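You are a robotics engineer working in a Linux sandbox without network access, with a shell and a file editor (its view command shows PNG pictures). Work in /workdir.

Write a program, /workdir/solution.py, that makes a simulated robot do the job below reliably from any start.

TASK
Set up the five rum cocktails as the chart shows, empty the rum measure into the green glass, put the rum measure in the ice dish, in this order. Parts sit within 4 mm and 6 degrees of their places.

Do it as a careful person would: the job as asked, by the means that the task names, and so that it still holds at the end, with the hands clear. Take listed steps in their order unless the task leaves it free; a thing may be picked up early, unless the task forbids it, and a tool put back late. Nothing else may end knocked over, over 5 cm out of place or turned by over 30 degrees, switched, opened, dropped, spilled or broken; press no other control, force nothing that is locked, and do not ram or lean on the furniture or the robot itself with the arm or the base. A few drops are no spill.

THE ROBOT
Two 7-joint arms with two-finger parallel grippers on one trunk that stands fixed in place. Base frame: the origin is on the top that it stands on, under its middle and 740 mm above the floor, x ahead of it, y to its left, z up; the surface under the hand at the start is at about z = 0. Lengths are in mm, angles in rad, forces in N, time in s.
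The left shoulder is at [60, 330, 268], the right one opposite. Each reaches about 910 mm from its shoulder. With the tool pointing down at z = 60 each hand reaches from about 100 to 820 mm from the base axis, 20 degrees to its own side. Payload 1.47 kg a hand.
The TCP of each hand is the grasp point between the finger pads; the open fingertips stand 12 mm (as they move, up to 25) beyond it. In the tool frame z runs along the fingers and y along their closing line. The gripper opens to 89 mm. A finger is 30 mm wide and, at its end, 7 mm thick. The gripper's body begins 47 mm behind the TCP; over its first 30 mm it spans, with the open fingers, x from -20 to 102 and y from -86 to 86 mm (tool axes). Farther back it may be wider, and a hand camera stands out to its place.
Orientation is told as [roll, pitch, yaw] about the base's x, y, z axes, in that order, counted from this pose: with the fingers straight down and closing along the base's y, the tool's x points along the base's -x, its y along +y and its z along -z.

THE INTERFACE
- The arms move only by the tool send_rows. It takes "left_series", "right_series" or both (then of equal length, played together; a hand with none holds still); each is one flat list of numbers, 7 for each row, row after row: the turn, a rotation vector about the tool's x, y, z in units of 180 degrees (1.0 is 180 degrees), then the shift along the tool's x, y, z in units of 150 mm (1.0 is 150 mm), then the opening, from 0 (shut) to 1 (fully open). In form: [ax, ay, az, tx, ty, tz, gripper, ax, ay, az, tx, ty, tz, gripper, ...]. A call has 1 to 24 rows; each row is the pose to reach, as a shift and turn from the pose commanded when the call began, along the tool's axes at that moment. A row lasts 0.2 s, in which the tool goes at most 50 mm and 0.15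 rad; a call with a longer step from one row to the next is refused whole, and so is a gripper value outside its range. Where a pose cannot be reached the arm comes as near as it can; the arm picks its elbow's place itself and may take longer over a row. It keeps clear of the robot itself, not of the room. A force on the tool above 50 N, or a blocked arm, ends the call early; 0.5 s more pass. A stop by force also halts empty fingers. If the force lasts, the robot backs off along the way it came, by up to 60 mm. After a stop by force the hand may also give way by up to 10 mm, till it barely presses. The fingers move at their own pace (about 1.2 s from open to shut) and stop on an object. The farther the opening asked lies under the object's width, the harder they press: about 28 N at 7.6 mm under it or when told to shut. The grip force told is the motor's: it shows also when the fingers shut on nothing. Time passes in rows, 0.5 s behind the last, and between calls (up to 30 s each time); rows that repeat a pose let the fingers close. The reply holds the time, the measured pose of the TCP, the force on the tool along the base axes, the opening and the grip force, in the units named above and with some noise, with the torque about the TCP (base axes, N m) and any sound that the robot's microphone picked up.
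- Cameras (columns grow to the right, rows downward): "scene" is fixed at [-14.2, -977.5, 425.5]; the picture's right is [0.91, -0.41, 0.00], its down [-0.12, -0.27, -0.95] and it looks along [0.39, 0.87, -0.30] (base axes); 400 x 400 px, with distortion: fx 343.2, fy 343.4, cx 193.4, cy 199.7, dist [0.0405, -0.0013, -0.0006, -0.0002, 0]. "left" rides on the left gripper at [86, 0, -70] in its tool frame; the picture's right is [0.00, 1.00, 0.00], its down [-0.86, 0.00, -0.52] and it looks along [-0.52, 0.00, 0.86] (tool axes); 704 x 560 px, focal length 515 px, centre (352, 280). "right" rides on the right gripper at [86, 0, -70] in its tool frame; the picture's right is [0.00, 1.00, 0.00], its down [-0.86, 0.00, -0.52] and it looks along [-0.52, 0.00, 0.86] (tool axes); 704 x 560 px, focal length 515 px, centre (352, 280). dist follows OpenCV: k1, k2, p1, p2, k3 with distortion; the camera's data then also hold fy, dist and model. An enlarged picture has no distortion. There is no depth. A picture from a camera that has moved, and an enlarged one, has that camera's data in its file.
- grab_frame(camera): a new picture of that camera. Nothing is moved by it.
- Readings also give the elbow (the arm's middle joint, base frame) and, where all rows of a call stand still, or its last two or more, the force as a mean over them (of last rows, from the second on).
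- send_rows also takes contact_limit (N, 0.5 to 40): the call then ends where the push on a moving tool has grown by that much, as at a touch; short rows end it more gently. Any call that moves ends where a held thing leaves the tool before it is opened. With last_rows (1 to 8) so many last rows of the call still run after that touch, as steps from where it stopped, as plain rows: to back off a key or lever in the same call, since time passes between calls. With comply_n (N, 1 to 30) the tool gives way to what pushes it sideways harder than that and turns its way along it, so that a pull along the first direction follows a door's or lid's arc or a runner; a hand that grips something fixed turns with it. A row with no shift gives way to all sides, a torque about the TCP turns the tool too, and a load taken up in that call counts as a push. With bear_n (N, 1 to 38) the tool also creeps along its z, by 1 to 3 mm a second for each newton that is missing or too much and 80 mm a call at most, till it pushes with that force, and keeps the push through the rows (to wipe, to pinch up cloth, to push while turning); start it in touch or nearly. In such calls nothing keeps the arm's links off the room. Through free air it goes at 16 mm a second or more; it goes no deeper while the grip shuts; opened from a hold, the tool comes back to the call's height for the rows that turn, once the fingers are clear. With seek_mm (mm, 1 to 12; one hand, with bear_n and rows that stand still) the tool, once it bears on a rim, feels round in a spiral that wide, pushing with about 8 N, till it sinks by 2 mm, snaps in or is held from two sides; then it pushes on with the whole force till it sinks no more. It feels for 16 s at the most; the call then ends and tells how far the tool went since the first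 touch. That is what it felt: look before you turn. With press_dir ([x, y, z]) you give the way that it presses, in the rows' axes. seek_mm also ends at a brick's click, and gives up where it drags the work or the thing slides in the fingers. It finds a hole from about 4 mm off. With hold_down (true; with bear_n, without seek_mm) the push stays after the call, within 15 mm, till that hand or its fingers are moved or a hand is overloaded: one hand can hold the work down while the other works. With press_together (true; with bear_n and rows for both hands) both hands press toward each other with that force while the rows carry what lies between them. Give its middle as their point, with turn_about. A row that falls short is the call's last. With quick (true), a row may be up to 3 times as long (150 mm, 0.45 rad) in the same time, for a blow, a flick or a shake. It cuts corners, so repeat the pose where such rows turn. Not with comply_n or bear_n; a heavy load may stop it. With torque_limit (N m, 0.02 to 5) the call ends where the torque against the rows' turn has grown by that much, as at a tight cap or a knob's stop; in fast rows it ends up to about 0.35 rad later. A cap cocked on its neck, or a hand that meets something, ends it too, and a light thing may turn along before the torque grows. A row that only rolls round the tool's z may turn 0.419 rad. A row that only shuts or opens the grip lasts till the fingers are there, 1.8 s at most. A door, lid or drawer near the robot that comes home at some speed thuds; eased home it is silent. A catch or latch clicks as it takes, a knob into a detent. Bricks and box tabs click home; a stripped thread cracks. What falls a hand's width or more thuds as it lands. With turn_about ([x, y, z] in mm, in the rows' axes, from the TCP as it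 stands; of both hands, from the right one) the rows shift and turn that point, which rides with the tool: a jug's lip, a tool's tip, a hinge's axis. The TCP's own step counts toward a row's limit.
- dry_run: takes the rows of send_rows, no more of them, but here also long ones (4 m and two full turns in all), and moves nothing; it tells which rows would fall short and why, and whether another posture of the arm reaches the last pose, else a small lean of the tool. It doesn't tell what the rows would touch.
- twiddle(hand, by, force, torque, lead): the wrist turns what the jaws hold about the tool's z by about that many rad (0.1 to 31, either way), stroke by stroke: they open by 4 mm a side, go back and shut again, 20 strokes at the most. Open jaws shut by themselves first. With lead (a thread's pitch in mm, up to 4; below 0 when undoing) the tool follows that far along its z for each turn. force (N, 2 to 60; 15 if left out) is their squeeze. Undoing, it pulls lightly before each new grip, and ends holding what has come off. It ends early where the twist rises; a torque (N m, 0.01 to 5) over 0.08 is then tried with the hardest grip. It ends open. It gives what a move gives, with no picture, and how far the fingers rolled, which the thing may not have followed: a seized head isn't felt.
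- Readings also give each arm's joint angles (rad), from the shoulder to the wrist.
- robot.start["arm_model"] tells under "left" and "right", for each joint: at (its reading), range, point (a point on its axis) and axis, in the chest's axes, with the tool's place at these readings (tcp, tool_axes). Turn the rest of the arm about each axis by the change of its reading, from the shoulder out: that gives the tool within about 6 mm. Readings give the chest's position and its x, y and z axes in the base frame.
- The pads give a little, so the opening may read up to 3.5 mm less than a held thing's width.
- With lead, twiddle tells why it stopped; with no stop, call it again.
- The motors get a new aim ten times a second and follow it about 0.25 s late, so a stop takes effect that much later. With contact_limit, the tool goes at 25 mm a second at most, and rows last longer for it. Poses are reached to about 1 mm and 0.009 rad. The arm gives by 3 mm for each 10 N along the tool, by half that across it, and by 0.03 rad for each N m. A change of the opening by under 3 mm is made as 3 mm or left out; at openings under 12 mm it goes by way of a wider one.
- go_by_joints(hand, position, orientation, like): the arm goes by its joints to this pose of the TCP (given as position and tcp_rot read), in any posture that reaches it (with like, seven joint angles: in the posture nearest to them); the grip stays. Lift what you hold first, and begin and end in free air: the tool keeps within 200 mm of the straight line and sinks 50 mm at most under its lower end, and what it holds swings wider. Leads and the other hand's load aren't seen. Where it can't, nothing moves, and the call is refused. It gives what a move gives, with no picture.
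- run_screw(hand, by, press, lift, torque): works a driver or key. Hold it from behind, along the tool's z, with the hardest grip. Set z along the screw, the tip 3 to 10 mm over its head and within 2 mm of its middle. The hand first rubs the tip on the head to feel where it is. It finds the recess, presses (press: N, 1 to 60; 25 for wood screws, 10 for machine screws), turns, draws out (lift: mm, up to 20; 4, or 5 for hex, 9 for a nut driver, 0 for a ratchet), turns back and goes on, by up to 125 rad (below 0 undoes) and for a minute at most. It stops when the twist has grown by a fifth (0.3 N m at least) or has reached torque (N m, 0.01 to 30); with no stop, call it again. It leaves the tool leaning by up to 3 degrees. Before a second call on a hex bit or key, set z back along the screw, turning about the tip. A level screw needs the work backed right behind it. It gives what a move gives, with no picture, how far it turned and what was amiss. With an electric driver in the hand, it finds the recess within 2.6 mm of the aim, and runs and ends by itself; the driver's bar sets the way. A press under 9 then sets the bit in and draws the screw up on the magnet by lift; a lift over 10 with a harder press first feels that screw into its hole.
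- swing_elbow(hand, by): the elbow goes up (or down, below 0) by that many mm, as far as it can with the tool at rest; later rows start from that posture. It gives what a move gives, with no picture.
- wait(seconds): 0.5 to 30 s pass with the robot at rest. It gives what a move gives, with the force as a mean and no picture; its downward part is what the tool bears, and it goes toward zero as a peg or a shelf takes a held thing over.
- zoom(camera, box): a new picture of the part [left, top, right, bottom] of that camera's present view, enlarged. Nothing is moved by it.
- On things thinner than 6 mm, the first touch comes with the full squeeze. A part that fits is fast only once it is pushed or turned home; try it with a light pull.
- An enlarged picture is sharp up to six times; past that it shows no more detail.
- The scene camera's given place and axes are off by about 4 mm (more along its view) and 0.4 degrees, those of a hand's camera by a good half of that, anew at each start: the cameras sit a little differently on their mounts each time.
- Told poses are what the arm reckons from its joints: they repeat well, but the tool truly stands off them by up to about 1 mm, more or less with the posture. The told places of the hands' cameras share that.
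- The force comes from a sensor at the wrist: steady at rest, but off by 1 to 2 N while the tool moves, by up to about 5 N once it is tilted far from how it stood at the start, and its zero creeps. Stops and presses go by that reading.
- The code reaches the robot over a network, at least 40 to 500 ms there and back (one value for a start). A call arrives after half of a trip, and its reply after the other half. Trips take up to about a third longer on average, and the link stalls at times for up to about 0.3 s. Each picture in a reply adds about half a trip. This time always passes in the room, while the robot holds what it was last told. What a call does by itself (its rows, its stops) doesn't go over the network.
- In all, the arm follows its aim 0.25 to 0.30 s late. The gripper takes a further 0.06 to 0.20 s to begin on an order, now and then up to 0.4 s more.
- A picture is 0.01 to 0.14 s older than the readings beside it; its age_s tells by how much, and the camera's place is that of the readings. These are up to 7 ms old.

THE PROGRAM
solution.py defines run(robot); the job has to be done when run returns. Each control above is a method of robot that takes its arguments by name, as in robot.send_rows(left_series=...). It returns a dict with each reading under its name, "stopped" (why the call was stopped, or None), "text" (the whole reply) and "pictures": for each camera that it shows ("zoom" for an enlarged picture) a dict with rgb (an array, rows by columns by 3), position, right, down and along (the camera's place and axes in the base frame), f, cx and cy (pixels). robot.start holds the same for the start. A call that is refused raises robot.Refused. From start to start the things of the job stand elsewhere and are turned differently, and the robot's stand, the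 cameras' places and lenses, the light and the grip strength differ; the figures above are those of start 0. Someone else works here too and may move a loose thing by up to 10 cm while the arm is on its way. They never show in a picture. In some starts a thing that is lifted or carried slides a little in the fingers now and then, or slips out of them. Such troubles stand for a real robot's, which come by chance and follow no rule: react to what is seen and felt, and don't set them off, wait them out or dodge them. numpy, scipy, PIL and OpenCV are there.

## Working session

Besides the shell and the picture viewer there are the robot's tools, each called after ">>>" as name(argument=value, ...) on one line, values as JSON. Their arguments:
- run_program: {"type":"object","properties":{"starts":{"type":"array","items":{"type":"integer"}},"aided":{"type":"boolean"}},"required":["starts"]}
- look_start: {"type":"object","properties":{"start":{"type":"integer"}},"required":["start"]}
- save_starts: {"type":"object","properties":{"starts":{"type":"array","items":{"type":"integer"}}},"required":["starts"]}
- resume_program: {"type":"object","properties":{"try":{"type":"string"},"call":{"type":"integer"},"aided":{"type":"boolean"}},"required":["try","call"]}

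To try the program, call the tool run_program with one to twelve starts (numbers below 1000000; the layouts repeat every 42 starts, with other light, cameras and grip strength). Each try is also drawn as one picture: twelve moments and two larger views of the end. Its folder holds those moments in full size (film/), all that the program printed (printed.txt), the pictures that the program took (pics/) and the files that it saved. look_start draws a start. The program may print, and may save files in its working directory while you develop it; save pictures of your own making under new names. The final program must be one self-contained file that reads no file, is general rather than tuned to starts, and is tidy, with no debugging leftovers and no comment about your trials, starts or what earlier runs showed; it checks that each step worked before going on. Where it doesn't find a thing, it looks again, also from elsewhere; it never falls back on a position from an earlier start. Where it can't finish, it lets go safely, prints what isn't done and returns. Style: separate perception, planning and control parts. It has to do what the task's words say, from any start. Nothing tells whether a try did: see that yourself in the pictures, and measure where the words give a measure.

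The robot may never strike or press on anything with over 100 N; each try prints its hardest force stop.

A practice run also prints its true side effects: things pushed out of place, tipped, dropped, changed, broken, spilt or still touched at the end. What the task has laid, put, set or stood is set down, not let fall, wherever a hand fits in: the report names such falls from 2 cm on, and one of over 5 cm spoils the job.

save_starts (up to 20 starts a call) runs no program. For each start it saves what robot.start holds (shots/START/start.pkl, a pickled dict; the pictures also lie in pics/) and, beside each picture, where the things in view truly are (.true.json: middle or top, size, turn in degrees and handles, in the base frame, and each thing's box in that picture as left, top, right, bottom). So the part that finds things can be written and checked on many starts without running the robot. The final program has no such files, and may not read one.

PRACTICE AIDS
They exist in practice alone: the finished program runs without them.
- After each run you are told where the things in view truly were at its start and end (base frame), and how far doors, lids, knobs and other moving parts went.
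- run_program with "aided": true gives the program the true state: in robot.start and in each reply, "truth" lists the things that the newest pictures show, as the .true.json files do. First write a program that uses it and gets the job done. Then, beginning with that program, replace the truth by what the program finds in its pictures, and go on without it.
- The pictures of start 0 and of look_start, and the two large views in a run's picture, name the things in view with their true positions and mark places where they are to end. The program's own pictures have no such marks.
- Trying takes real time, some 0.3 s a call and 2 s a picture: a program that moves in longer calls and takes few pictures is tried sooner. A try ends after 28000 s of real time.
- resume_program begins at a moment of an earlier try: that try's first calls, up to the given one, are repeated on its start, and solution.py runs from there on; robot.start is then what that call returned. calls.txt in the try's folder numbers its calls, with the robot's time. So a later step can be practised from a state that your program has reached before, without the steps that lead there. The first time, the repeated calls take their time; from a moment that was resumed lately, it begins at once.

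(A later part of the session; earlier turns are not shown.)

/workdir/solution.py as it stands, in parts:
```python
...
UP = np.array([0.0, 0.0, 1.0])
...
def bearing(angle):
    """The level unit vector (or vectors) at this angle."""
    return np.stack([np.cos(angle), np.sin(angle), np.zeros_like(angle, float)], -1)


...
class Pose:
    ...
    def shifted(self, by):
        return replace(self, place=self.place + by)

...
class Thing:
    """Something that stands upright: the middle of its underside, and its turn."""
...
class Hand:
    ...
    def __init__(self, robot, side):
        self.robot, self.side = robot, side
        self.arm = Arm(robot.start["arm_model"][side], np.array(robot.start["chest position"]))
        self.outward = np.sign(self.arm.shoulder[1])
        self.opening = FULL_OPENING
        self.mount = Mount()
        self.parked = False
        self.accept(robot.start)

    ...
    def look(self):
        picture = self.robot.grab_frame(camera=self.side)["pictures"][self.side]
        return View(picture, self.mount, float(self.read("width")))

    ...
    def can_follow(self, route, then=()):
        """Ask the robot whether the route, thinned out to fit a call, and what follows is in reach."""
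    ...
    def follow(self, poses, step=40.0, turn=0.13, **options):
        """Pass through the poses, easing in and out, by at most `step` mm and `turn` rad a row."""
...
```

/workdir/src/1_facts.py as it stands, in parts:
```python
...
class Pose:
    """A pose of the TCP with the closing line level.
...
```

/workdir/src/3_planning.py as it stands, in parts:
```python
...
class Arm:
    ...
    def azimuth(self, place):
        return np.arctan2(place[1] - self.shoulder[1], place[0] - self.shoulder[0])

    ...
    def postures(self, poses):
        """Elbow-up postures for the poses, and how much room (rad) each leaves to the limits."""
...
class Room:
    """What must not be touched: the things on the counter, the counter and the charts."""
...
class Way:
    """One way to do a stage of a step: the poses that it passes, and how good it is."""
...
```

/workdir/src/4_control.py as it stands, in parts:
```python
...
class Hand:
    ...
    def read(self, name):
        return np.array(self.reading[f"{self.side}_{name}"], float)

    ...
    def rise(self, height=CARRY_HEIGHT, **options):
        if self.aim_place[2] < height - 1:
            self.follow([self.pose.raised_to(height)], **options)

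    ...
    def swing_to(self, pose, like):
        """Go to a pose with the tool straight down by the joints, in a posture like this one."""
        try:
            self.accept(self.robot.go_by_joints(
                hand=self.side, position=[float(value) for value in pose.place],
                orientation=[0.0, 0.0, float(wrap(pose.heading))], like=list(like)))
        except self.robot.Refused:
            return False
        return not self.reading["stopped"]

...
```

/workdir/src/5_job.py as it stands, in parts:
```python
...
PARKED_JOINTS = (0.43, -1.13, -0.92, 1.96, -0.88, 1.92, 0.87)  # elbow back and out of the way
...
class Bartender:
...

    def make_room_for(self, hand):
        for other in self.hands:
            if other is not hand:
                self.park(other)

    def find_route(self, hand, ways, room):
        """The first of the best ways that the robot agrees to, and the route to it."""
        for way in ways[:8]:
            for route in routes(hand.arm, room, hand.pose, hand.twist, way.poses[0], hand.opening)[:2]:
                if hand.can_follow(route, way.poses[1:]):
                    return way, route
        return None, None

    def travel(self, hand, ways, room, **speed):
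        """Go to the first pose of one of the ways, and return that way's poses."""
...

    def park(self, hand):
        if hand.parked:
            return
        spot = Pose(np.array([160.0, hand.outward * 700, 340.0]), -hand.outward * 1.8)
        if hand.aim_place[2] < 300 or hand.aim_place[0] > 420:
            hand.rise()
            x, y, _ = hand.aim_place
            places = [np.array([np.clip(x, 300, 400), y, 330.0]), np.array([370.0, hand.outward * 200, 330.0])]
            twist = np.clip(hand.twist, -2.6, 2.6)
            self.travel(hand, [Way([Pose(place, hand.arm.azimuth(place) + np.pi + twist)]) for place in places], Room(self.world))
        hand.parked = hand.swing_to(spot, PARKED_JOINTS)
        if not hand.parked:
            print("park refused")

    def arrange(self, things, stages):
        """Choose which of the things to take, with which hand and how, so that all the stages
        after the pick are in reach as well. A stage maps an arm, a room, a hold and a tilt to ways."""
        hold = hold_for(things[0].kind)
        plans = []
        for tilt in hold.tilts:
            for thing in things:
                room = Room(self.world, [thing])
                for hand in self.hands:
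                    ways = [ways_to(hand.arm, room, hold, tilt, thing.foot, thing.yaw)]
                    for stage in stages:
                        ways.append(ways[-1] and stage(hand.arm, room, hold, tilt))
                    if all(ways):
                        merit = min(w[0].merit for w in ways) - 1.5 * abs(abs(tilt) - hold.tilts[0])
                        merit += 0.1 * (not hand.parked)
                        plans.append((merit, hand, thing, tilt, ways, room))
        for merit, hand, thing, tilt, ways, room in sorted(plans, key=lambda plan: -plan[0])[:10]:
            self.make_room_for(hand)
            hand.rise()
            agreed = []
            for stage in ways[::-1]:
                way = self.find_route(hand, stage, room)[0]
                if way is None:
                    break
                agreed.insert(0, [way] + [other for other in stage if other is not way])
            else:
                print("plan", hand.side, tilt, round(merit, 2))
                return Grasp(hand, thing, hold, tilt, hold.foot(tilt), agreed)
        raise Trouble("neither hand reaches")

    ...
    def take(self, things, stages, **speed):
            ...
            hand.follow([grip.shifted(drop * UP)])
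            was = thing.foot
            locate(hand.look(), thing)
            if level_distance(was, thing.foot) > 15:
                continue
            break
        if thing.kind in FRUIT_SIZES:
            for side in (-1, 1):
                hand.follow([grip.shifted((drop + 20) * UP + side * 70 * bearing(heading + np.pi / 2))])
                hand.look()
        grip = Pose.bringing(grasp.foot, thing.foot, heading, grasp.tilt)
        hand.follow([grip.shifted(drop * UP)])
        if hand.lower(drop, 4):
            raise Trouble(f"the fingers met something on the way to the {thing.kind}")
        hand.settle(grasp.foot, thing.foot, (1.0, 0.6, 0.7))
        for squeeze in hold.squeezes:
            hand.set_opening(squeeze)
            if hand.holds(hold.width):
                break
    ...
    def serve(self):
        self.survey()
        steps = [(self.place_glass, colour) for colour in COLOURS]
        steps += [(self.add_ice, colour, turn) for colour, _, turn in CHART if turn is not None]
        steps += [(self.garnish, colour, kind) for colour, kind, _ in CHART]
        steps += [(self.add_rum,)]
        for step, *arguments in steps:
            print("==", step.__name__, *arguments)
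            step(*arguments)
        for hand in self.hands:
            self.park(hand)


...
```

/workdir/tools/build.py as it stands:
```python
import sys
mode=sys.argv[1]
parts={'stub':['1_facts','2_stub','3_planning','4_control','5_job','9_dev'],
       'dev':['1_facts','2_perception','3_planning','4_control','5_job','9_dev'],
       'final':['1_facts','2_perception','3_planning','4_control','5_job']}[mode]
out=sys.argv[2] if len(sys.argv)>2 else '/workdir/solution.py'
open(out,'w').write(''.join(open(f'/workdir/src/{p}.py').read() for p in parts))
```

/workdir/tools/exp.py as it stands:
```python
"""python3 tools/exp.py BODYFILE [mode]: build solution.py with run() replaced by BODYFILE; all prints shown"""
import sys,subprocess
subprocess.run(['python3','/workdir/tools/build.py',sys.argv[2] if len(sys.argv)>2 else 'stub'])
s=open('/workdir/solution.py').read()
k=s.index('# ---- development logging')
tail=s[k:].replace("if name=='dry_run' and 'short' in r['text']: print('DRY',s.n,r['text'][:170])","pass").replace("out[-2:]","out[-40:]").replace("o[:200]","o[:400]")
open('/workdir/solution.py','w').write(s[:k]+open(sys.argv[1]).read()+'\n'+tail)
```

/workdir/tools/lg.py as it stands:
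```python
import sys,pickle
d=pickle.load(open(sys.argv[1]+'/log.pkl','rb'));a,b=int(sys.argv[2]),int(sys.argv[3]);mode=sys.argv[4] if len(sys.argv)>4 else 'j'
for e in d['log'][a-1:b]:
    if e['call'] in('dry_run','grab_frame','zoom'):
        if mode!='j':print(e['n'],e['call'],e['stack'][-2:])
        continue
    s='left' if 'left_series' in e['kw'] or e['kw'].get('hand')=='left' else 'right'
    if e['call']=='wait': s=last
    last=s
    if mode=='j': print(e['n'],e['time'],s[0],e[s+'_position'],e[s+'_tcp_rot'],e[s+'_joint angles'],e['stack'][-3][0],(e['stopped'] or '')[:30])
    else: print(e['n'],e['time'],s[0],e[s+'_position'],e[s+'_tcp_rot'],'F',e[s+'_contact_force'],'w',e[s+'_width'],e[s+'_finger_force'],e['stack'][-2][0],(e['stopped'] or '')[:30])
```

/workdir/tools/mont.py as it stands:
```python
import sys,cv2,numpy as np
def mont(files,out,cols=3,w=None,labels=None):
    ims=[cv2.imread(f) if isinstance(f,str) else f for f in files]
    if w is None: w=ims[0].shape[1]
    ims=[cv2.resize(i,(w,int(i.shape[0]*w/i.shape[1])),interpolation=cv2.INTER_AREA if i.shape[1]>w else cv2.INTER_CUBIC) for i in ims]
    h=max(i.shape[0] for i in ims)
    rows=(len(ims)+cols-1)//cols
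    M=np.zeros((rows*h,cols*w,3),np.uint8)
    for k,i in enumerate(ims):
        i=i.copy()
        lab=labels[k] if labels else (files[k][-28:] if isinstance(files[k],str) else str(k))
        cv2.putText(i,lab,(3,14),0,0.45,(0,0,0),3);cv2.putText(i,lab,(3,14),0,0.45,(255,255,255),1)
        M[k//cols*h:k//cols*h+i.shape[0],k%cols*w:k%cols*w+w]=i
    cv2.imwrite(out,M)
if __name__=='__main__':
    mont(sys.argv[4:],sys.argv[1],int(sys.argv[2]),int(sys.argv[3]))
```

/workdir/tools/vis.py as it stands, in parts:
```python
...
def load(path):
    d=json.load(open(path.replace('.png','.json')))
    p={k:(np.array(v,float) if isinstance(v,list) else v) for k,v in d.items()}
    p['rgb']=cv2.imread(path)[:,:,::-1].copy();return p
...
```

```bash
cd /workdir && cat runs/018_start0/log.txt | cut -c1-230; python3 tools/lg.py runs/018_start0 140 161 j
```

```text
[23] == place_glass green
[26] plan left 0.0 2.0
[46] green foot at [ 0.77 -0.9   0.2 ]
[50] == place_glass blue
[52] plan left 0.0 1.98
[72] blue foot at [ 0.54 -0.48  3.5 ]
[76] == place_glass orange
[78] plan left 0.0 2.09
[98] orange foot at [ 0.25 -0.14 -0.  ]
[102] == place_glass yellow
[107] plan right 0.0 1.99
[126] yellow foot at [ 0.47 -0.78  0.  ]
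[130] == place_glass red
[132] plan right 0.0 2.09
[146] DRY 146 right hand would fall short: row 7, 8, 9, 10, 11, 12, 13, 14 (row 7: joint 1 at its end (1 is at the shoulder); short by 10.0 mm and 0.017 rad; another posture of the arm
[147] DRY 147 right hand would fall short: row 6, 7, 8, 9, 10, 11, 12, 13, 14, 15, 16, 17, 18, 19, 20, 21, 22 (row 6: joint 1 at its end (1 is at the shoulder); short by 6.0 mm and 0.0
[148] DRY 148 right hand would fall short: row 7, 8, 9, 10, 11, 12, 13, 14 (row 7: joint 1 at its end (1 is at the shoulder); short by 10.0 mm and 0.017 rad; another posture of the arm
[149] DRY 149 right hand would fall short: row 6, 7, 8, 9, 10, 11, 12, 13, 14, 15, 16, 17, 18, 19, 20, 21, 22 (row 6: joint 1 at its end (1 is at the shoulder); short by 6.0 mm and 0.0
[150] DRY 150 right hand would fall short: row 8, 9, 10, 11, 12, 13, 14 (row 8: joint 1 at its end (1 is at the shoulder); short by 13.0 mm and 0.052 rad; another posture of the arm re
[151] DRY 151 right hand would fall short: row 6, 7, 8, 9, 10, 11, 12, 13, 14, 15, 16, 17, 18, 19, 20, 21, 22 (row 6: joint 1 at its end (1 is at the shoulder); short by 6.0 mm and 0.0
[152] DRY 152 right hand would fall short: row 7, 8, 9, 10, 11, 12, 13, 14 (row 7: joint 1 at its end (1 is at the shoulder); short by 10.0 mm and 0.0 rad; another posture of the arm r
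[153] DRY 153 right hand would fall short: row 6, 7, 8, 9, 10, 11, 12, 13, 14, 15, 16, 17, 18, 19, 20, 21, 22 (row 6: joint 1 at its end (1 is at the shoulder); short by 6.0 mm and 0.0
[154] DRY 154 right hand would fall short: row 7, 8, 9, 10, 11, 12, 13, 14 (row 7: joint 1 at its end (1 is at the shoulder); short by 10.0 mm and 0.052 rad; another posture of the arm
[155] DRY 155 right hand would fall short: row 6, 7, 8, 9, 10, 11, 12, 13, 14, 15, 16, 17, 18, 19, 20, 21, 22 (row 6: joint 1 at its end (1 is at the shoulder); short by 6.0 mm and 0.0
[156] DRY 156 right hand would fall short: row 8, 9, 10, 11, 12, 13, 14 (row 8: joint 1 at its end (1 is at the shoulder); short by 13.0 mm and 0.035 rad; another posture of the arm re
[157] DRY 157 right hand would fall short: row 6, 7, 8, 9, 10, 11, 12, 13, 14, 15, 16, 17, 18, 19, 20, 21, 22 (row 6: joint 1 at its end (1 is at the shoulder); short by 6.0 mm and 0.0
[158] DRY 158 right hand would fall short: row 7, 8, 9, 10, 11, 12, 13, 14 (row 7: joint 1 at its end (1 is at the shoulder); short by 10.0 mm and 0.07 rad; another posture of the arm 
[159] DRY 159 right hand would fall short: row 6, 7, 8, 9, 10, 11, 12, 13, 14, 15, 16, 17, 18, 19, 20, 21, 22 (row 6: joint 1 at its end (1 is at the shoulder); short by 6.0 mm and 0.0
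[160] DRY 160 right hand would fall short: row 7, 8, 9, 10, 11, 12, 13, 14 (row 7: joint 1 at its end (1 is at the shoulder); short by 10.0 mm and 0.035 rad; another posture of the arm
[161] DRY 161 right hand would fall short: row 6, 7, 8, 9, 10, 11, 12, 13, 14, 15, 16, 17, 18, 19, 20, 21, 22 (row 6: joint 1 at its end (1 is at the shoulder); short by 6.0 mm and 0.0
EXC travel:655 < bring:761 < place_glass:774 < serve:881 Trouble('the right hand finds no way there')
real 201s {'grab_frame': 34, 'go_by_joints': 10, 'dry_run': 21, 'send_rows': 133}
140 236.6 r [387.0, 103.5, 61.7] [0.0, -0.002, -2.197] [3.063, -1.0, -1.892, 1.852, -1.061, 1.155, 0.625] shift 
141 238.3 r [387.9, 103.2, 62.2] [0.0, -0.002, -2.197] [3.061, -0.998, -1.89, 1.85, -1.059, 1.157, 0.621] take 
142 240.6 r [387.9, 103.2, 62.1] [0.0, -0.002, -2.197] [3.061, -1.0, -1.89, 1.85, -1.059, 1.157, 0.621] take 
143 242.8 r [387.6, 103.4, 79.9] [0.0, -0.002, -2.197] [3.047, -0.976, -1.859, 1.847, -1.031, 1.185, 0.611] shift 
144 244.8 r [387.7, 102.8, 190.0] [0.0, -0.002, -2.197] [2.997, -0.85, -1.691, 1.742, -0.866, 1.37, 0.532] rise 
```

```bash
cd /workdir && python3 - <<'E'
import pickle,numpy as np
np.set_printoptions(precision=2,suppress=True,linewidth=200)
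d=pickle.load(open('runs/018_start0/log.pkl','rb'))
last={}
for e in d['log']:
    if e['call'] not in('send_rows','go_by_joints'): continue
    s='left' if 'left_series' in e['kw'] or e['kw'].get('hand')=='left' else 'right'
    p=np.array(e[s+'_position'])
    if s in last and np.linalg.norm(p-last[s])<100: continue
    last[s]=p
    print(e['n'],s[0],e['call'][:2],p.round(),'yaw %.1f'%e[s+'_tcp_rot'][2],np.array(e[s+'_joint angles']),np.array(e[s+'_elbow']).round())
E
```

```text
2 r go [ 160. -700.  340.] yaw 1.8 [ 0.43 -1.13 -0.92  1.96 -0.87  1.92  0.87] [-151. -473.  422.]
4 l se [310. 166. 415.] yaw 1.6 [ 0.32 -0.75 -0.1   2.26  0.46  1.5  -1.33] [-92. 386. 518.]
7 l se [311. 417. 415.] yaw 1.6 [ 0.28 -0.65 -0.66  2.    0.15  1.83 -1.79] [-70. 400. 526.]
10 l se [310. 667. 415.] yaw 1.6 [ 1.22 -0.55 -1.84  1.16 -0.09  2.14 -2.18] [ 51. 501. 511.]
13 l go [160. 700. 340.] yaw -1.8 [ 0.43 -1.13 -0.92  1.96 -0.88  1.92  0.87] [-151.  473.  422.]
15 r se [ 323. -445.  380.] yaw -3.0 [ 0.89 -1.29 -0.56  2.29 -0.7   1.74  0.29] [ -88. -557.  390.]
16 r se [ 308. -166.  414.] yaw -1.6 [ 1.68 -1.29 -0.64  2.26 -0.46  1.51 -0.38] [ 121. -595.  390.]
19 r se [ 309. -416.  415.] yaw -1.6 [ 1.44 -1.55 -0.62  1.95 -0.52  2.08 -0.74] [  52. -624.  316.]
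22 r se [ 310. -666.  414.] yaw -1.6 [ 1.51 -1.33 -0.72  1.04 -0.93  2.56 -1.44] [  78. -607.  376.]
24 r go [ 160. -700.  340.] yaw 1.8 [ 0.44 -1.14 -0.92  1.95 -0.88  1.93  0.87] [-150. -476.  420.]
29 l se [345. 300. 271.] yaw 3.0 [ 1.18 -1.   -0.73  2.45 -0.59  1.55  0.62] [  6. 552. 459.]
30 l se [ 453. -157.  191.] yaw 2.2 [ 1.13  0.59 -0.33  1.36  0.19  1.22 -0.2 ] [163. 153. 484.]
35 l se [ 454. -157.   62.] yaw 2.2 [ 1.1   0.73 -0.27  1.51  0.23  0.93 -0.22] [178. 129. 453.]
38 l se [ 454. -157.  191.] yaw 2.2 [ 1.11  0.59 -0.31  1.36  0.18  1.22 -0.2 ] [164. 154. 484.]
41 l se [ 158. -201.  190.] yaw 1.8 [ 1.51  0.27 -0.13  1.81  0.04  1.06  0.05] [ 75. 203. 537.]
45 l se [ 160. -202.   89.] yaw 1.8 [ 1.52  0.41 -0.15  1.93  0.08  0.81  0.02] [ 76. 166. 516.]
50 l se [ 160. -202.  190.] yaw 1.8 [ 1.51  0.27 -0.13  1.81  0.04  1.06  0.05] [ 75. 202. 536.]
55 l se [505. 218. 190.] yaw 0.5 [ 1.    0.01 -0.75  2.15  0.    0.99 -2.36] [112. 315. 561.]
60 l se [505. 217.  62.] yaw 0.5 [ 0.93  0.3  -0.68  2.27  0.31  0.65 -2.58] [162. 248. 535.]
63 l se [505. 218. 190.] yaw 0.5 [ 0.98  0.01 -0.73  2.15  0.    0.99 -2.36] [112. 316. 561.]
66 l se [ 183. -112.  190.] yaw 1.8 [ 1.33  0.01 -0.03  2.15  0.    0.99 -0.01] [ 75. 277. 561.]
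70 l se [ 183. -113.   88.] yaw 1.8 [ 1.39  0.18 -0.09  2.26  0.03  0.7  -0.03] [ 83. 228. 547.]
76 l se [ 184. -113.  190.] yaw 1.8 [ 1.36  0.01 -0.07  2.15  0.    0.99 -0.02] [ 75. 277. 561.]
81 l se [448. -40. 190.] yaw 2.2 [ 1.08  0.26 -0.35  1.84  0.1   1.05 -0.25] [134. 230. 538.]
86 l se [448. -40.  63.] yaw 2.2 [ 1.03  0.46 -0.28  1.96  0.18  0.74 -0.3 ] [163. 188. 509.]
89 l se [448. -40. 191.] yaw 2.2 [ 1.03  0.26 -0.3   1.83  0.09  1.06 -0.24] [137. 231. 538.]
92 l se [207. -23. 190.] yaw 2.1 [ 1.31 -0.24 -0.13  2.41 -0.04  0.98  0.16] [ 61. 352. 565.]
96 l se [208. -25.  89.] yaw 2.1 [ 1.29 -0.04 -0.12  2.54 -0.01  0.65  0.13] [ 77. 293. 563.]
102 l se [207. -24. 190.] yaw 2.1 [ 1.26 -0.24 -0.08  2.41 -0.02  0.98  0.15] [ 58. 350. 565.]
104 l se [299. -24. 330.] yaw 2.3 [ 1.14 -0.18 -0.15  1.94 -0.02  1.38  0.15] [ 67. 334. 566.]
105 l go [159. 700. 340.] yaw -1.8 [ 0.43 -1.13 -0.92  1.96 -0.88  1.92  0.87] [-152.  473.  421.]
110 r se [ 421. -493.  190.] yaw 2.7 [ 1.15 -1.08 -1.23  2.28 -0.98  1.49  0.79] [   4. -579.  422.]
115 r se [ 421. -493.   62.] yaw 2.7 [ 1.22 -1.13 -1.57  2.4  -1.26  1.25  0.87] [  19. -597.  393.]
118 r se [ 420. -492.  189.] yaw 2.7 [ 1.15 -1.07 -1.23  2.28 -0.98  1.49  0.79] [   3. -578.  423.]
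121 r se [230.  65. 190.] yaw -2.1 [ 2.63 -0.48 -1.34  2.23 -0.53  1.1   0.54] [ 193. -346.  534.]
123 r se [230.  65.  90.] yaw -2.1 [ 2.96 -0.46 -1.77  2.34 -0.64  0.82  0.58] [ 207. -305.  526.]
130 r se [231.  64. 190.] yaw -2.1 [ 2.61 -0.46 -1.33  2.23 -0.51  1.09  0.51] [ 189. -346.  536.]
135 r se [387. 104. 190.] yaw -2.2 [ 3.06 -0.63 -1.89  1.76 -0.64  1.23  0.41] [ 250. -295.  494.]
140 r se [387. 104.  62.] yaw -2.2 [ 3.06 -1.   -1.89  1.85 -1.06  1.16  0.62] [ 319. -300.  413.]
144 r se [388. 103. 190.] yaw -2.2 [ 3.   -0.85 -1.69  1.74 -0.87  1.37  0.53] [ 289. -311.  457.]
```

```bash
cd /workdir
python3 - <<'E'
s=open('src/5_job.py').read()
a=s.index("    def park(self, hand):"); b=s.index("    def arrange")
s=s[:a]+'''    def swing(self, hand, pose, like):
        """Swing an empty hand by the joints; that is done high up and away from the charts."""
        if hand.aim_place[2] < 300 or hand.aim_place[0] > 420:
            hand.rise()
            x, y, _ = hand.aim_place
            places = np.array([[np.clip(x, 300, 400), y, 330], [370, hand.outward * 200, 330]])
            twist = np.clip(hand.twist, -2.6, 2.6)
            ways = [Way([Pose(place, hand.arm.azimuth(place) + np.pi + twist)]) for place in places]
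            self.travel(hand, ways, Room(self.world))
        return hand.swing_to(pose, like)

    def park(self, hand):
        if not hand.parked:
            spot = Pose(np.array([160.0, hand.outward * 700, 340.0]), -hand.outward * 1.8)
            hand.parked = self.swing(hand, spot, PARKED_JOINTS)
            if not hand.parked:
                print("park refused")

    def make_ready(self, hand):
        """Get the other arm out of the way, and this arm's elbow up."""
        for other in self.hands:
            if other is not hand:
                self.park(other)
        if hand.parked or abs(hand.read("joint angles")[2]) > 0.9:
            place = np.array([350.0, hand.outward * 130, 320.0])
            pose = Pose(place, hand.arm.azimuth(place) + np.pi)
            self.swing(hand, pose, hand.arm.postures([pose])[0][0])
            hand.parked = False
        hand.rise()

'''+s[b:]
a=s.index("    def make_room_for"); b=s.index("    def find_route")
s=s[:a]+s[b:]
s=s.replace('''            self.make_room_for(hand)
            hand.rise()
''','''            self.make_ready(hand)
''').replace("self.make_room_for(hand)","self.make_ready(hand)")
open('src/5_job.py','w').write(s)
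s=open('src/4_control.py').read()
s=s.replace("like=list(like)))","like=[float(v) for v in like]))")
open('src/4_control.py','w').write(s)
E
python3 tools/build.py stub
```

```text
(no output)
```

>>> run_program(starts=[0], aided=true)

```text
start 0: the program ran to its end; ended at 460 s after 274 calls; force stops 0; side effects: none; picture: runs/019_start0/film.png
truly, at the start (base frame, mm): tasting board middle [219.0, -27.0, 11.0], turned 75.0 degrees; green glass middle [454.0, -157.0, 41.0], turned 34.0 degrees; ice block middle [280.0, 376.0, 20.0], turned -34.0 degrees; lime wheel middle [288.0, -374.0, 27.0], turned -101.0 degrees; blue glass middle [505.0, 218.0, 41.0], turned -179.0 degrees; ice block middle [334.0, 351.0, 20.0], turned -27.0 degrees; lime wheel middle [221.0, -361.0, 27.0], turned -101.0 degrees; orange glass middle [448.0, -40.0, 41.0], turned -144.0 degrees; ice block middle [305.0, 431.0, 20.0], turned -20.0 degrees; orange wheel middle [355.0, -388.0, 33.0], turned -101.0 degrees; yellow glass middle [421.0, -493.0, 41.0], turned -10.0 degrees; pineapple wedge middle [255.0, -368.0, 27.0], turned -101.0 degrees; red glass middle [388.0, 103.0, 41.0], turned -96.0 degrees; lemon wheel middle [321.0, -381.0, 30.0], turned -101.0 degrees; rum measure middle [416.0, 219.0, 28.0], turned -91.0 degrees; dish top [320.0, 391.0, 4.0], turned -25.0 degrees
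truly, at the end (base frame, mm): tasting board middle [219.0, -27.0, 11.0], turned 75.0 degrees; green glass middle [160.0, -202.0, 54.0], turned 16.0 degrees; lime wheel middle [288.0, -374.0, 27.0], turned -101.0 degrees; blue glass middle [184.0, -113.0, 54.0], turned -105.0 degrees; lime wheel middle [221.0, -361.0, 27.0], turned -101.0 degrees; orange glass middle [208.0, -26.0, 54.0], turned -151.0 degrees; orange wheel middle [355.0, -388.0, 33.0], turned -101.0 degrees; yellow glass middle [232.0, 65.0, 54.0], turned 71.0 degrees; pineapple wedge middle [255.0, -368.0, 27.0], turned -101.0 degrees; red glass middle [255.0, 154.0, 54.0], turned -75.0 degrees; lemon wheel middle [321.0, -381.0, 30.0], turned -101.0 degrees; garnish rack middle [288.0, -374.0, 9.0], turned -101.0 degrees
EXC send:547 < follow:563 < take:750 < garnish:832 < serve:891 Trouble('the left arm fell short')
real 384s {'grab_frame': 60, 'go_by_joints': 27, 'dry_run': 23, 'send_rows': 268}
```

```bash
cd /workdir && cat runs/019_start0/log.txt | cut -c1-230; python3 tools/lg.py runs/019_start0 264 274 j; ls runs/019_start0/pics | head -100 | tr '\n' ' '
```

```text
[23] == place_glass green
[27] plan left 0.0 2.0
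[33] MOVED glass 95
[36] plan left 0.0 2.1
[56] green foot at [-0.06 -0.89  0.1 ]
[60] == place_glass blue
[62] plan left 0.0 1.98
[81] blue foot at [ 0.15 -0.27  0.2 ]
[85] == place_glass orange
[87] plan left 0.0 2.09
[108] orange foot at [ 0.59 -0.55 -0.2 ]
[112] == place_glass yellow
[118] plan right 0.0 1.99
[138] yellow foot at [0.01 0.05 0.9 ]
[142] == place_glass red
[144] plan right 0.0 2.09
[165] red foot at [-0.03  0.9  -0.1 ]
[169] == add_ice green 0.0
[174] DRY 174 left hand would fall short: row 13, 14 (row 13: the arm would meet the other arm; short by 32.0 mm and 0.0 rad; no clear posture reaches the last pose from here; it does 
[175] DRY 175 left hand would fall short: row 20, 21, 22 (row 20: the arm would meet the other arm; short by 3.0 mm and 0.0 rad; no clear posture reaches the last pose from here; it do
[177] plan left 0.0 1.54
[201] == add_ice blue 0.4363323129985824
[203] plan left 0.0 1.54
[228] == add_ice orange 0.8726646259971648
[234] plan right 0.25 1.47
[259] == garnish green lime
[265] plan left 0.25 1.15
EXC send:547 < follow:563 < take:750 < garnish:832 < serve:891 Trouble('the left arm fell short')
real 384s {'grab_frame': 60, 'go_by_joints': 27, 'dry_run': 23, 'send_rows': 268}
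266 447.5 l [350.6, 129.9, 320.1] [0.007, 0.0, 2.538] [0.593, -0.429, 0.003, 2.194, 0.009, 1.377, -0.009] take 
268 452.3 l [223.0, -354.8, 192.6] [-0.002, 0.257, 1.377] [1.065, 0.71, 0.368, 1.248, -0.155, 0.986, -0.372] travel 
270 455.0 l [222.7, -355.6, 88.1] [-0.002, 0.257, 1.379] [1.068, 0.827, 0.342, 1.36, -0.192, 0.761, -0.363] take 
272 457.6 l [292.2, -368.5, 108.2] [-0.002, 0.257, 1.379] [1.019, 0.946, 0.344, 1.084, -0.176, 0.927, -0.476] take 
274 460.0 l [192.4, -349.5, 108.0] [-0.002, 0.257, 1.379] [1.112, 0.744, 0.325, 1.438, -0.166, 0.756, -0.326] take 
000_left.json 000_left.png 000_right.json 000_right.png 000_scene.json 000_scene.png 001_left.json 001_left.png 006_left.json 006_left.png 010_left.json 010_left.png 014_left.json 014_left.png 015_right.json 015_right.png 022_right.json 022_right.png 025_right.json 025_right.png 029_right.json 029_right.png 039_left.json 039_left.png 042_left.json 042_left.png 050_left.json 050_left.png 052_left.json 052_left.png 062_left.json 062_left.png 066_left.json 066_left.png 068_left.json 068_left.png 075_left.json 075_left.png 083_left.json 083_left.png 086_left.json 086_left.png 094_left.json 094_left.png 097_left.json 097_left.png 100_left.json 100_left.png 106_left.json 106_left.png 114_left.json 114_left.png 116_left.json 116_left.png 123_left.json 123_left.png 127_left.json 127_left.png 129_left.json 129_left.png 137_left.json 137_left.png 150_right.json 150_right.png 152_right.json 152_right.png 160_right.json 160_right.png 164_right.json 164_right.png 166_right.json 166_right.png 171_right.json 171_right.png 179_right.json 179_right.png 181_right.json 181_right.png 189_right.json 189_right.png 192_right.json 192_right.png 195_right.json 195_right.png 201_right.json 201_right.png 216_left.json 216_left.png 218_left.json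 218_left.png 226_left.json 226_left.png 229_left.json 229_left.png 231_left.json 231_left.png 237_left.json 237_left.png 244_left.json 244_left.png 
```

```bash
cd /workdir/runs/019_start0/pics && ls *.png | tail -22 | tr '\n' ' '; python3 ../../../tools/mont.py /tmp/m1.jpg 3 600 006_left.png 010_left.png 014_left.png 022_right.png 025_right.png 029_right.png; python3 ../../../tools/mont.py /tmp/m2.jpg 3 600 094_left.png 097_left.png 083_left.png 086_left.png 100_left.png 106_left.png
```

```text
201_right.png 216_left.png 218_left.png 226_left.png 229_left.png 231_left.png 237_left.png 244_left.png 246_left.png 254_left.png 258_left.png 261_left.png 266_left.png 278_right.png 280_right.png 289_right.png 292_right.png 294_right.png 299_right.png 311_left.png 313_left.png 315_left.png 
```

View /tmp/m1.jpg

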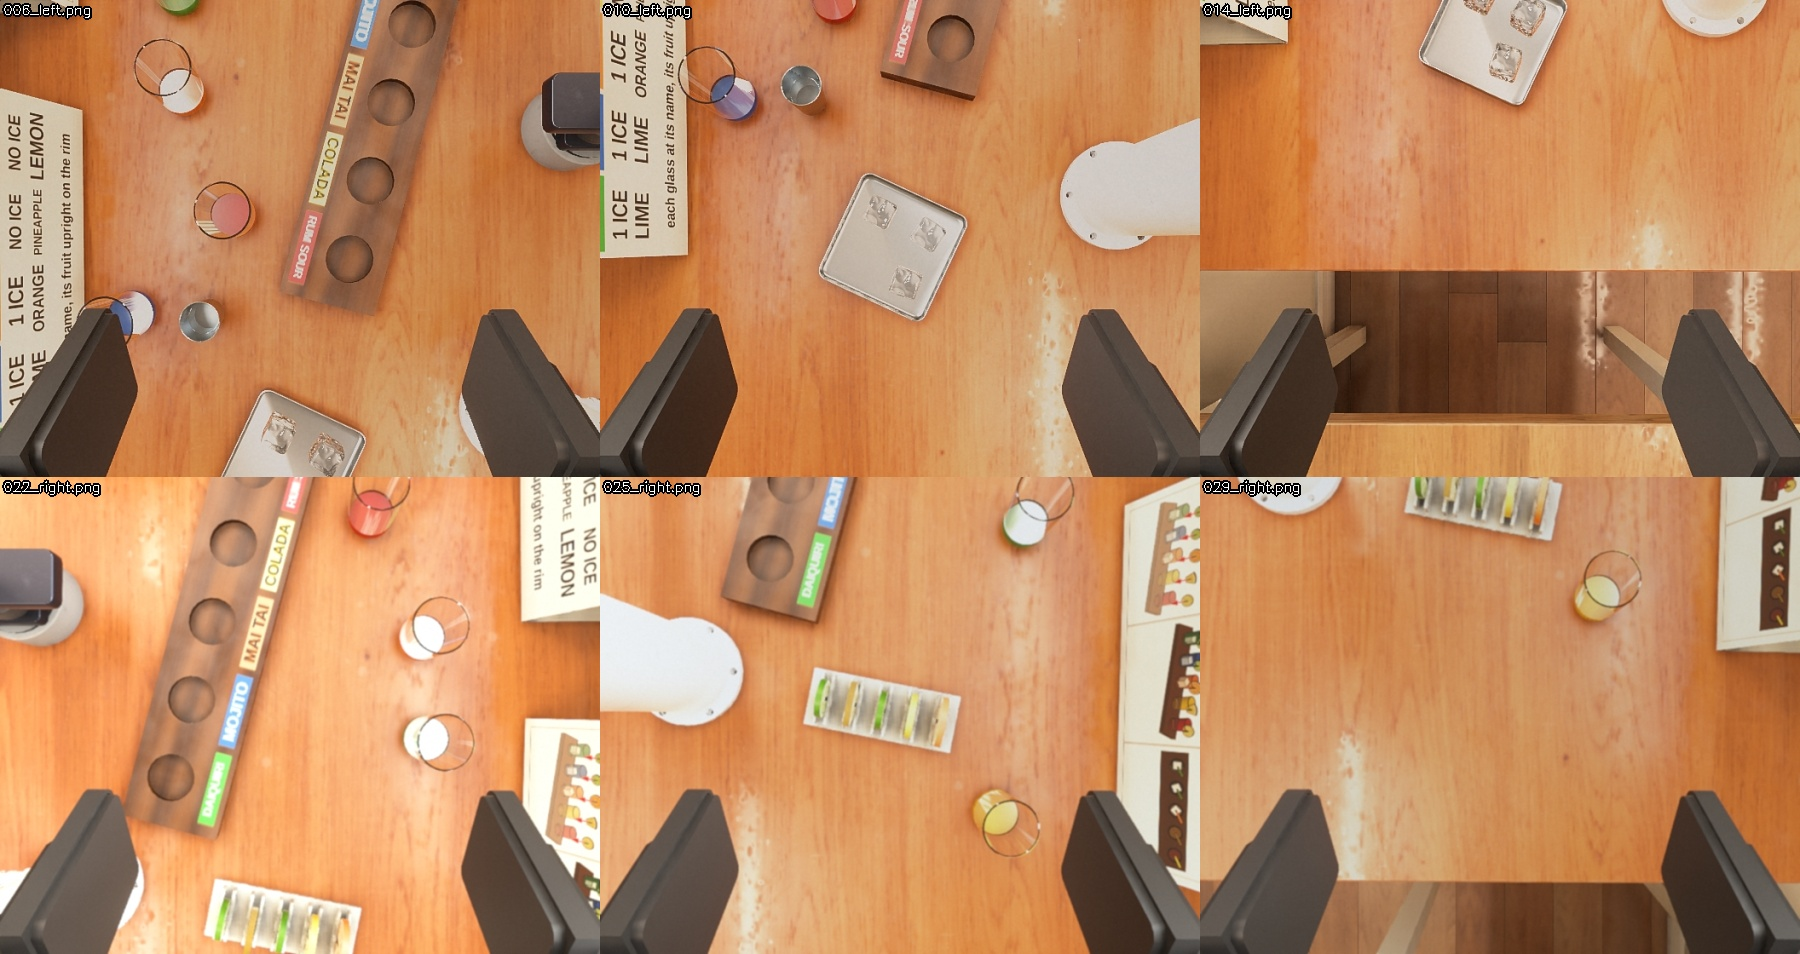

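View /tmp/m2.jpg

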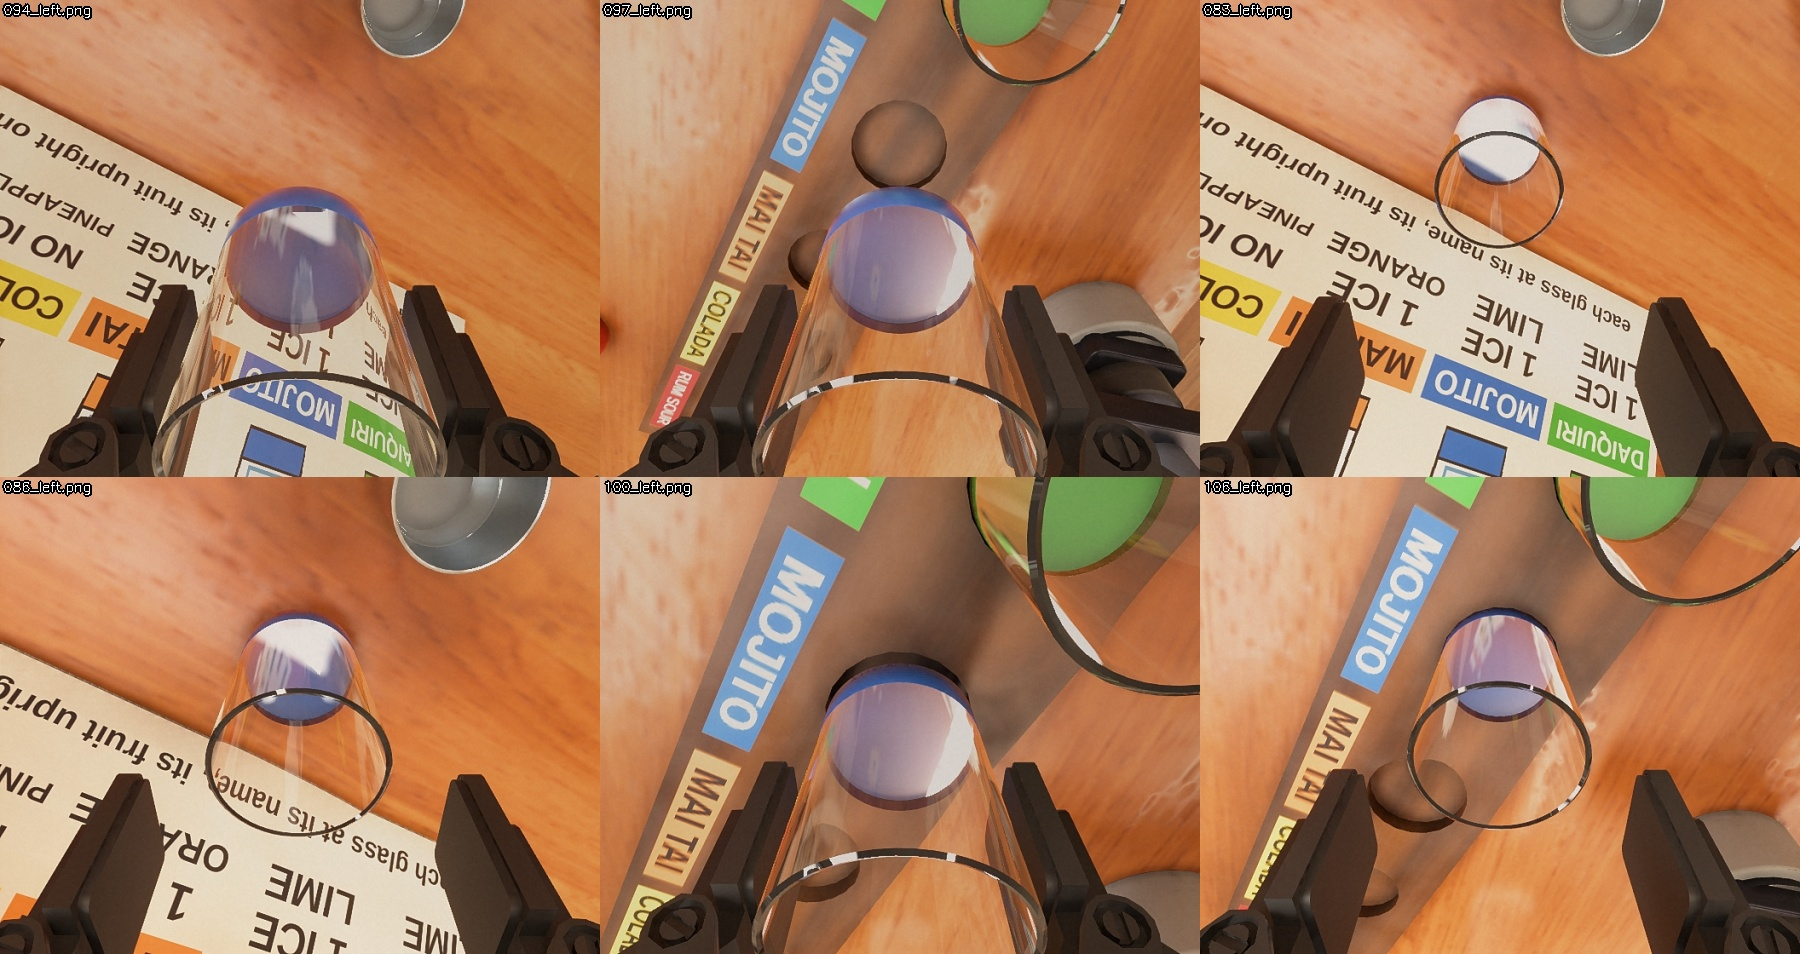

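```bash
cd /workdir && sed -n '1,12p' runs/019_start0/calls.txt | cut -c1-150; sed -n '255,274p' runs/019_start0/calls.txt | cut -c1-150; wc -l runs/019_start0/calls.txt
```

```text
1 0.2 s grab_frame
2 5.3 s go_by_joints
3 5.8 s dry_run
4 9.9 s send_rows
5 10.4 s grab_frame
6 11.0 s dry_run
7 13.8 s send_rows
8 14.2 s grab_frame
9 14.9 s dry_run
10 17.7 s send_rows
11 18.2 s grab_frame
12 18.9 s grab_frame
255 429.2 s send_rows
256 430.7 s send_rows
257 432.5 s send_rows
258 433.0 s grab_frame
259 434.8 s send_rows
260 435.7 s dry_run
261 438.1 s send_rows
262 441.7 s go_by_joints
263 444.0 s go_by_joints
264 444.5 s dry_run
265 445.0 s dry_run
266 447.5 s send_rows
267 448.0 s dry_run
268 452.3 s send_rows
269 452.8 s grab_frame
270 455.0 s send_rows
271 455.4 s grab_frame
272 457.6 s send_rows
273 458.0 s grab_frame
274 460.0 s send_rows
274 runs/019_start0/calls.txt
```

```bash
cd /workdir && cat > src/9_dev.py <<'E'


# ---- development logging
import pickle as _pickle, time as _time, traceback as _tb, dataclasses as _dc, copy as _copy
_run = run
_RESUME = None
class _Log:
    def __init__(s, robot):
        s._r=robot; s.start=robot.start; s.Refused=robot.Refused; s.log=[]; s.n=0; s.t0=_time.time(); s.spent={}
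    def __getattr__(s,name):
        def call(**kw):
            t=_time.time()
            r=getattr(s._r,name)(**kw); s.n+=1
            s.spent[name]=s.spent.get(name,0)+_time.time()-t
            e={k:v for k,v in r.items() if k not in('pictures','text')}
            e['call']=name; e['kw']=kw; e['n']=s.n
            e['stack']=[(f.name,f.lineno) for f in _tb.extract_stack() if 'solution' in f.filename][2:-1]
            if name=='dry_run' or r.get('stopped'): e['text']=r['text']
            e['pics']={c:{k:v for k,v in p.items() if k!='rgb'} for c,p in r.get('pictures',{}).items()}
            for p in r.get('pictures',{}).values(): p['truth']=r.get('truth')
            s.log.append(e)
            if r.get('stopped') and 'as much as was asked' not in r['stopped']: print('STOP',r['stopped'])
            for k in r:
                if 'sound' in k or 'heard' in k or 'micro' in k: print('SOUND',k,r[k])
            if name=='dry_run' and 'short' in r['text']: print('DRY',r['text'][r['text'].find('('):][:70])
            return r
        return call
def _restore(v):
    if isinstance(v,dict): return Thing(**v) if 'kind' in v else {k:_restore(x) for k,x in v.items()}
    return [_restore(x) for x in v] if isinstance(v,list) else v
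def run(robot):
    import builtins,sys
    np.set_printoptions(precision=2,suppress=True)
    L=_Log(robot); out=[]; pr=builtins.print; points=[]; res=_pickle.loads(_RESUME) if _RESUME else None; live=[not res]
    if res: L.start={**res['start'],**robot.start}; L.n=res['n']
    def hook(name):
        f=getattr(Bartender,name)
        def g(self,*a):
            if not live[0]:
                if (name,a)!=res['key']: return
                live[0]=True; self.world.__dict__.update(_restore(res['world']))
                for h,d in zip(self.hands,res['hands']): h.mount.__dict__.update(d.pop('mount')); h.__dict__.update(d)
            points.append(_copy.deepcopy(dict(n=L.n,key=(name,a),world=_dc.asdict(self.world),hands=[dict(mount=h.mount.__dict__,**{k:getattr(h,k) for k in('opening','parked','aim_place','aim_axes')}) for h in self.hands])))
            print('==',name,*a)
            return f(self,*a)
        setattr(Bartender,name,g)
    for name in('survey','place_glass','add_ice','garnish','add_rum'): hook(name)
    builtins.print=lambda *a,**k: out.append(f'[{L.n}] '+' '.join(str(x) for x in a))
    try: _run(L)
    except Exception: out.append('EXC '+' < '.join(f'{f.name}:{f.lineno}' for f in _tb.extract_tb(sys.exc_info()[2])[:1:-1])[:300]+' '+repr(sys.exc_info()[1]))
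    finally:
        builtins.print=pr
        out.append(f'real {_time.time()-L.t0:.0f}s '+str({k:round(v) for k,v in L.spent.items()}))
        open('log.txt','w').write('\n'.join(out)+'\n')
        print('\n'.join(o[:420] for o in out[-2:]))
        _pickle.dump({'start':{k:v for k,v in L.start.items() if k!='pictures'},'log':L.log,'points':points},open('log.pkl','wb'))
E
cat > tools/build.py <<'E'
"""build.py stub|dev|final [out] [RUNDIR CALL]  (resume at the step that began after CALL)"""
import sys,pickle
mode=sys.argv[1]
parts={'stub':['1_facts','2_stub','3_planning','4_control','5_job','9_dev'],
       'dev':['1_facts','2_perception','3_planning','4_control','5_job','9_dev'],
       'final':['1_facts','2_perception','3_planning','4_control','5_job']}[mode]
out=sys.argv[2] if len(sys.argv)>2 and sys.argv[2]!='-' else '/workdir/solution.py'
s=''.join(open(f'/workdir/src/{p}.py').read() for p in parts)
if mode=='final': s=''.join(l for l in s.splitlines(True) if '#dev' not in l)
if len(sys.argv)>3:
    d=pickle.load(open(sys.argv[3]+'/log.pkl','rb'))
    p=[p for p in d['points'] if p['n']==int(sys.argv[4])][0]
    p['start']={k:d['start'][k] for k in('arm_model','chest position')}
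    s=s.replace('_RESUME = None','_RESUME = '+repr(pickle.dumps(p)))
open(out,'w').write(s)
E
python3 - <<'E'
s=open('src/5_job.py').read()
s=s.replace('''                hand.follow([grip.shifted((drop + 20) * UP + side * 70 * bearing(heading + np.pi / 2))])
                hand.look()
''','''                aside = [grip.shifted((drop + 20) * UP + side * 70 * bearing(heading + np.pi / 2))]
                if hand.can_follow(aside):
                    hand.follow(aside)
                    hand.look()
''').replace('''            print("==", step.__name__, *arguments)
''','')
open('src/5_job.py','w').write(s)
s=open('tools/exp.py').read()
s=s.replace('''"if name=='dry_run' and 'short' in r['text']: print('DRY',s.n,r['text'][:170])"''','''"print('DRY',r['text'][r['text'].find('('):][:70])"''')
open('tools/exp.py','w').write(s)
E
python3 tools/build.py stub
```

```text
(no output)
```

>>> run_program(starts=[0,2], aided=true)

```text
start 0: the program ran to its end; ended at 735 s after 445 calls; force stops 0; side effects: none; picture: runs/020_start0/film.png
truly, at the start (base frame, mm): tasting board middle [219.0, -27.0, 11.0], turned 75.0 degrees; green glass middle [454.0, -157.0, 41.0], turned 34.0 degrees; ice block middle [280.0, 376.0, 20.0], turned -34.0 degrees; lime wheel middle [288.0, -374.0, 27.0], turned -101.0 degrees; blue glass middle [505.0, 218.0, 41.0], turned -179.0 degrees; ice block middle [334.0, 351.0, 20.0], turned -27.0 degrees; lime wheel middle [221.0, -361.0, 27.0], turned -101.0 degrees; orange glass middle [448.0, -40.0, 41.0], turned -144.0 degrees; ice block middle [305.0, 431.0, 20.0], turned -20.0 degrees; orange wheel middle [355.0, -388.0, 33.0], turned -101.0 degrees; yellow glass middle [421.0, -493.0, 41.0],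 turned -10.0 degrees; pineapple wedge middle [255.0, -368.0, 27.0], turned -101.0 degrees; red glass middle [388.0, 103.0, 41.0], turned -96.0 degrees; lemon wheel middle [321.0, -381.0, 30.0], turned -101.0 degrees; rum measure middle [416.0, 219.0, 28.0], turned -91.0 degrees; dish top [320.0, 391.0, 4.0], turned -25.0 degrees
truly, at the end (base frame, mm): tasting board middle [219.0, -27.0, 11.0], turned 75.0 degrees; green glass middle [160.0, -201.0, 54.0], turned 15.0 degrees; lime wheel middle [177.0, -86.0, 92.0], turned -75.0 degrees; blue glass middle [184.0, -113.0, 54.0], turned -105.0 degrees; lime wheel middle [153.0, -174.0, 92.0], turned -75.0 degrees; orange glass middle [208.0, -26.0, 54.0], turned -154.0 degrees; orange wheel middle [201.0, 1.0, 92.0], turned -75.0 degrees; yellow glass middle [231.0, 64.0, 54.0], turned 69.0 degrees; pineapple wedge middle [224.0, 91.0, 93.0], turned 105.0 degrees; red glass middle [255.0, 154.0, 54.0], turned -78.0 degrees; lemon wheel middle [248.0, 181.0, 92.0], turned 105.0 degrees; rum measure middle [416.0, 219.0, 28.0], turned -91.0 degrees; dish top [320.0, 391.0, 4.0], turned -25.0 degrees; ice dish middle [320.0, 391.0, 7.0], turned -25.0 degrees; recipe chart middle [660.0, 192.0, 133.0], turned -89.0 degrees
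EXC arrange:711 < take:730 < add_rum:855 < g:943 < serve:892 Trouble('neither hand reaches')
real 707s {'grab_frame': 107, 'go_by_joints': 36, 'dry_run': 47, 'send_rows': 508}

start 2: the program ran to its end; ended at 384 s after 367 calls; force stops 0; side effects: none; picture: runs/020_start2/film.png
truly, at the start (base frame, mm): tasting board middle [294.0, -44.0, 11.0], turned -91.0 degrees; green glass middle [438.0, -200.0, 41.0], turned -20.0 degrees; ice block middle [170.0, 395.0, 20.0], turned -84.0 degrees; lime wheel middle [252.0, -398.0, 27.0], turned -97.0 degrees; blue glass middle [449.0, 260.0, 41.0], turned -63.0 degrees; ice block middle [185.0, 337.0, 20.0], turned -77.0 degrees; orange glass middle [454.0, -65.0, 41.0], turned -7.0 degrees; ice block middle [228.0, 410.0, 20.0], turned -70.0 degrees; orange wheel middle [319.0, -407.0, 33.0], turned -97.0 degrees; yellow glass middle [398.0, -359.0, 41.0], turned -86.0 degrees; pineapple wedge middle [218.0, -394.0, 27.0], turned -97.0 degrees; red glass middle [442.0, 125.0, 41.0], turned 178.0 degrees; lemon wheel middle [285.0, -403.0, 30.0], turned -97.0 degrees; rum measure middle [387.0, 363.0, 28.0], turned -97.0 degrees; dish top [206.0, 373.0, 4.0], turned -75.0 degrees
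truly, at the end (base frame, mm): tasting board middle [294.0, -44.0, 11.0], turned -91.0 degrees; green glass middle [310.0, 137.0, 54.0], turned 152.0 degrees; lime wheel middle [324.0, 113.0, 92.0], turned -61.0 degrees; blue glass middle [308.0, 47.0, 54.0], turned -58.0 degrees; lime wheel middle [184.0, -390.0, 27.0], turned -97.0 degrees; orange glass middle [307.0, -44.0, 54.0], turned -15.0 degrees; orange wheel middle [319.0, -407.0, 33.0], turned -97.0 degrees; yellow glass middle [305.0, -135.0, 54.0], turned -30.0 degrees; pineapple wedge middle [218.0, -394.0, 27.0], turned -97.0 degrees; red glass middle [303.0, -228.0, 54.0], turned 166.0 degrees; lemon wheel middle [285.0, -403.0, 30.0], turned -97.0 degrees; rum measure middle [387.0, 363.0, 28.0], turned -97.0 degrees; dish top [206.0, 373.0, 4.0], turned -75.0 degrees; garnish rack middle [252.0, -398.0, 9.0], turned -97.0 degrees
EXC send:547 < settle:590 < take:758 < garnish:834 < g:943 < serve:892 Trouble('the left arm fell short')
real 426s {'grab_frame': 58, 'go_by_joints': 27, 'dry_run': 49, 'send_rows': 285}
```

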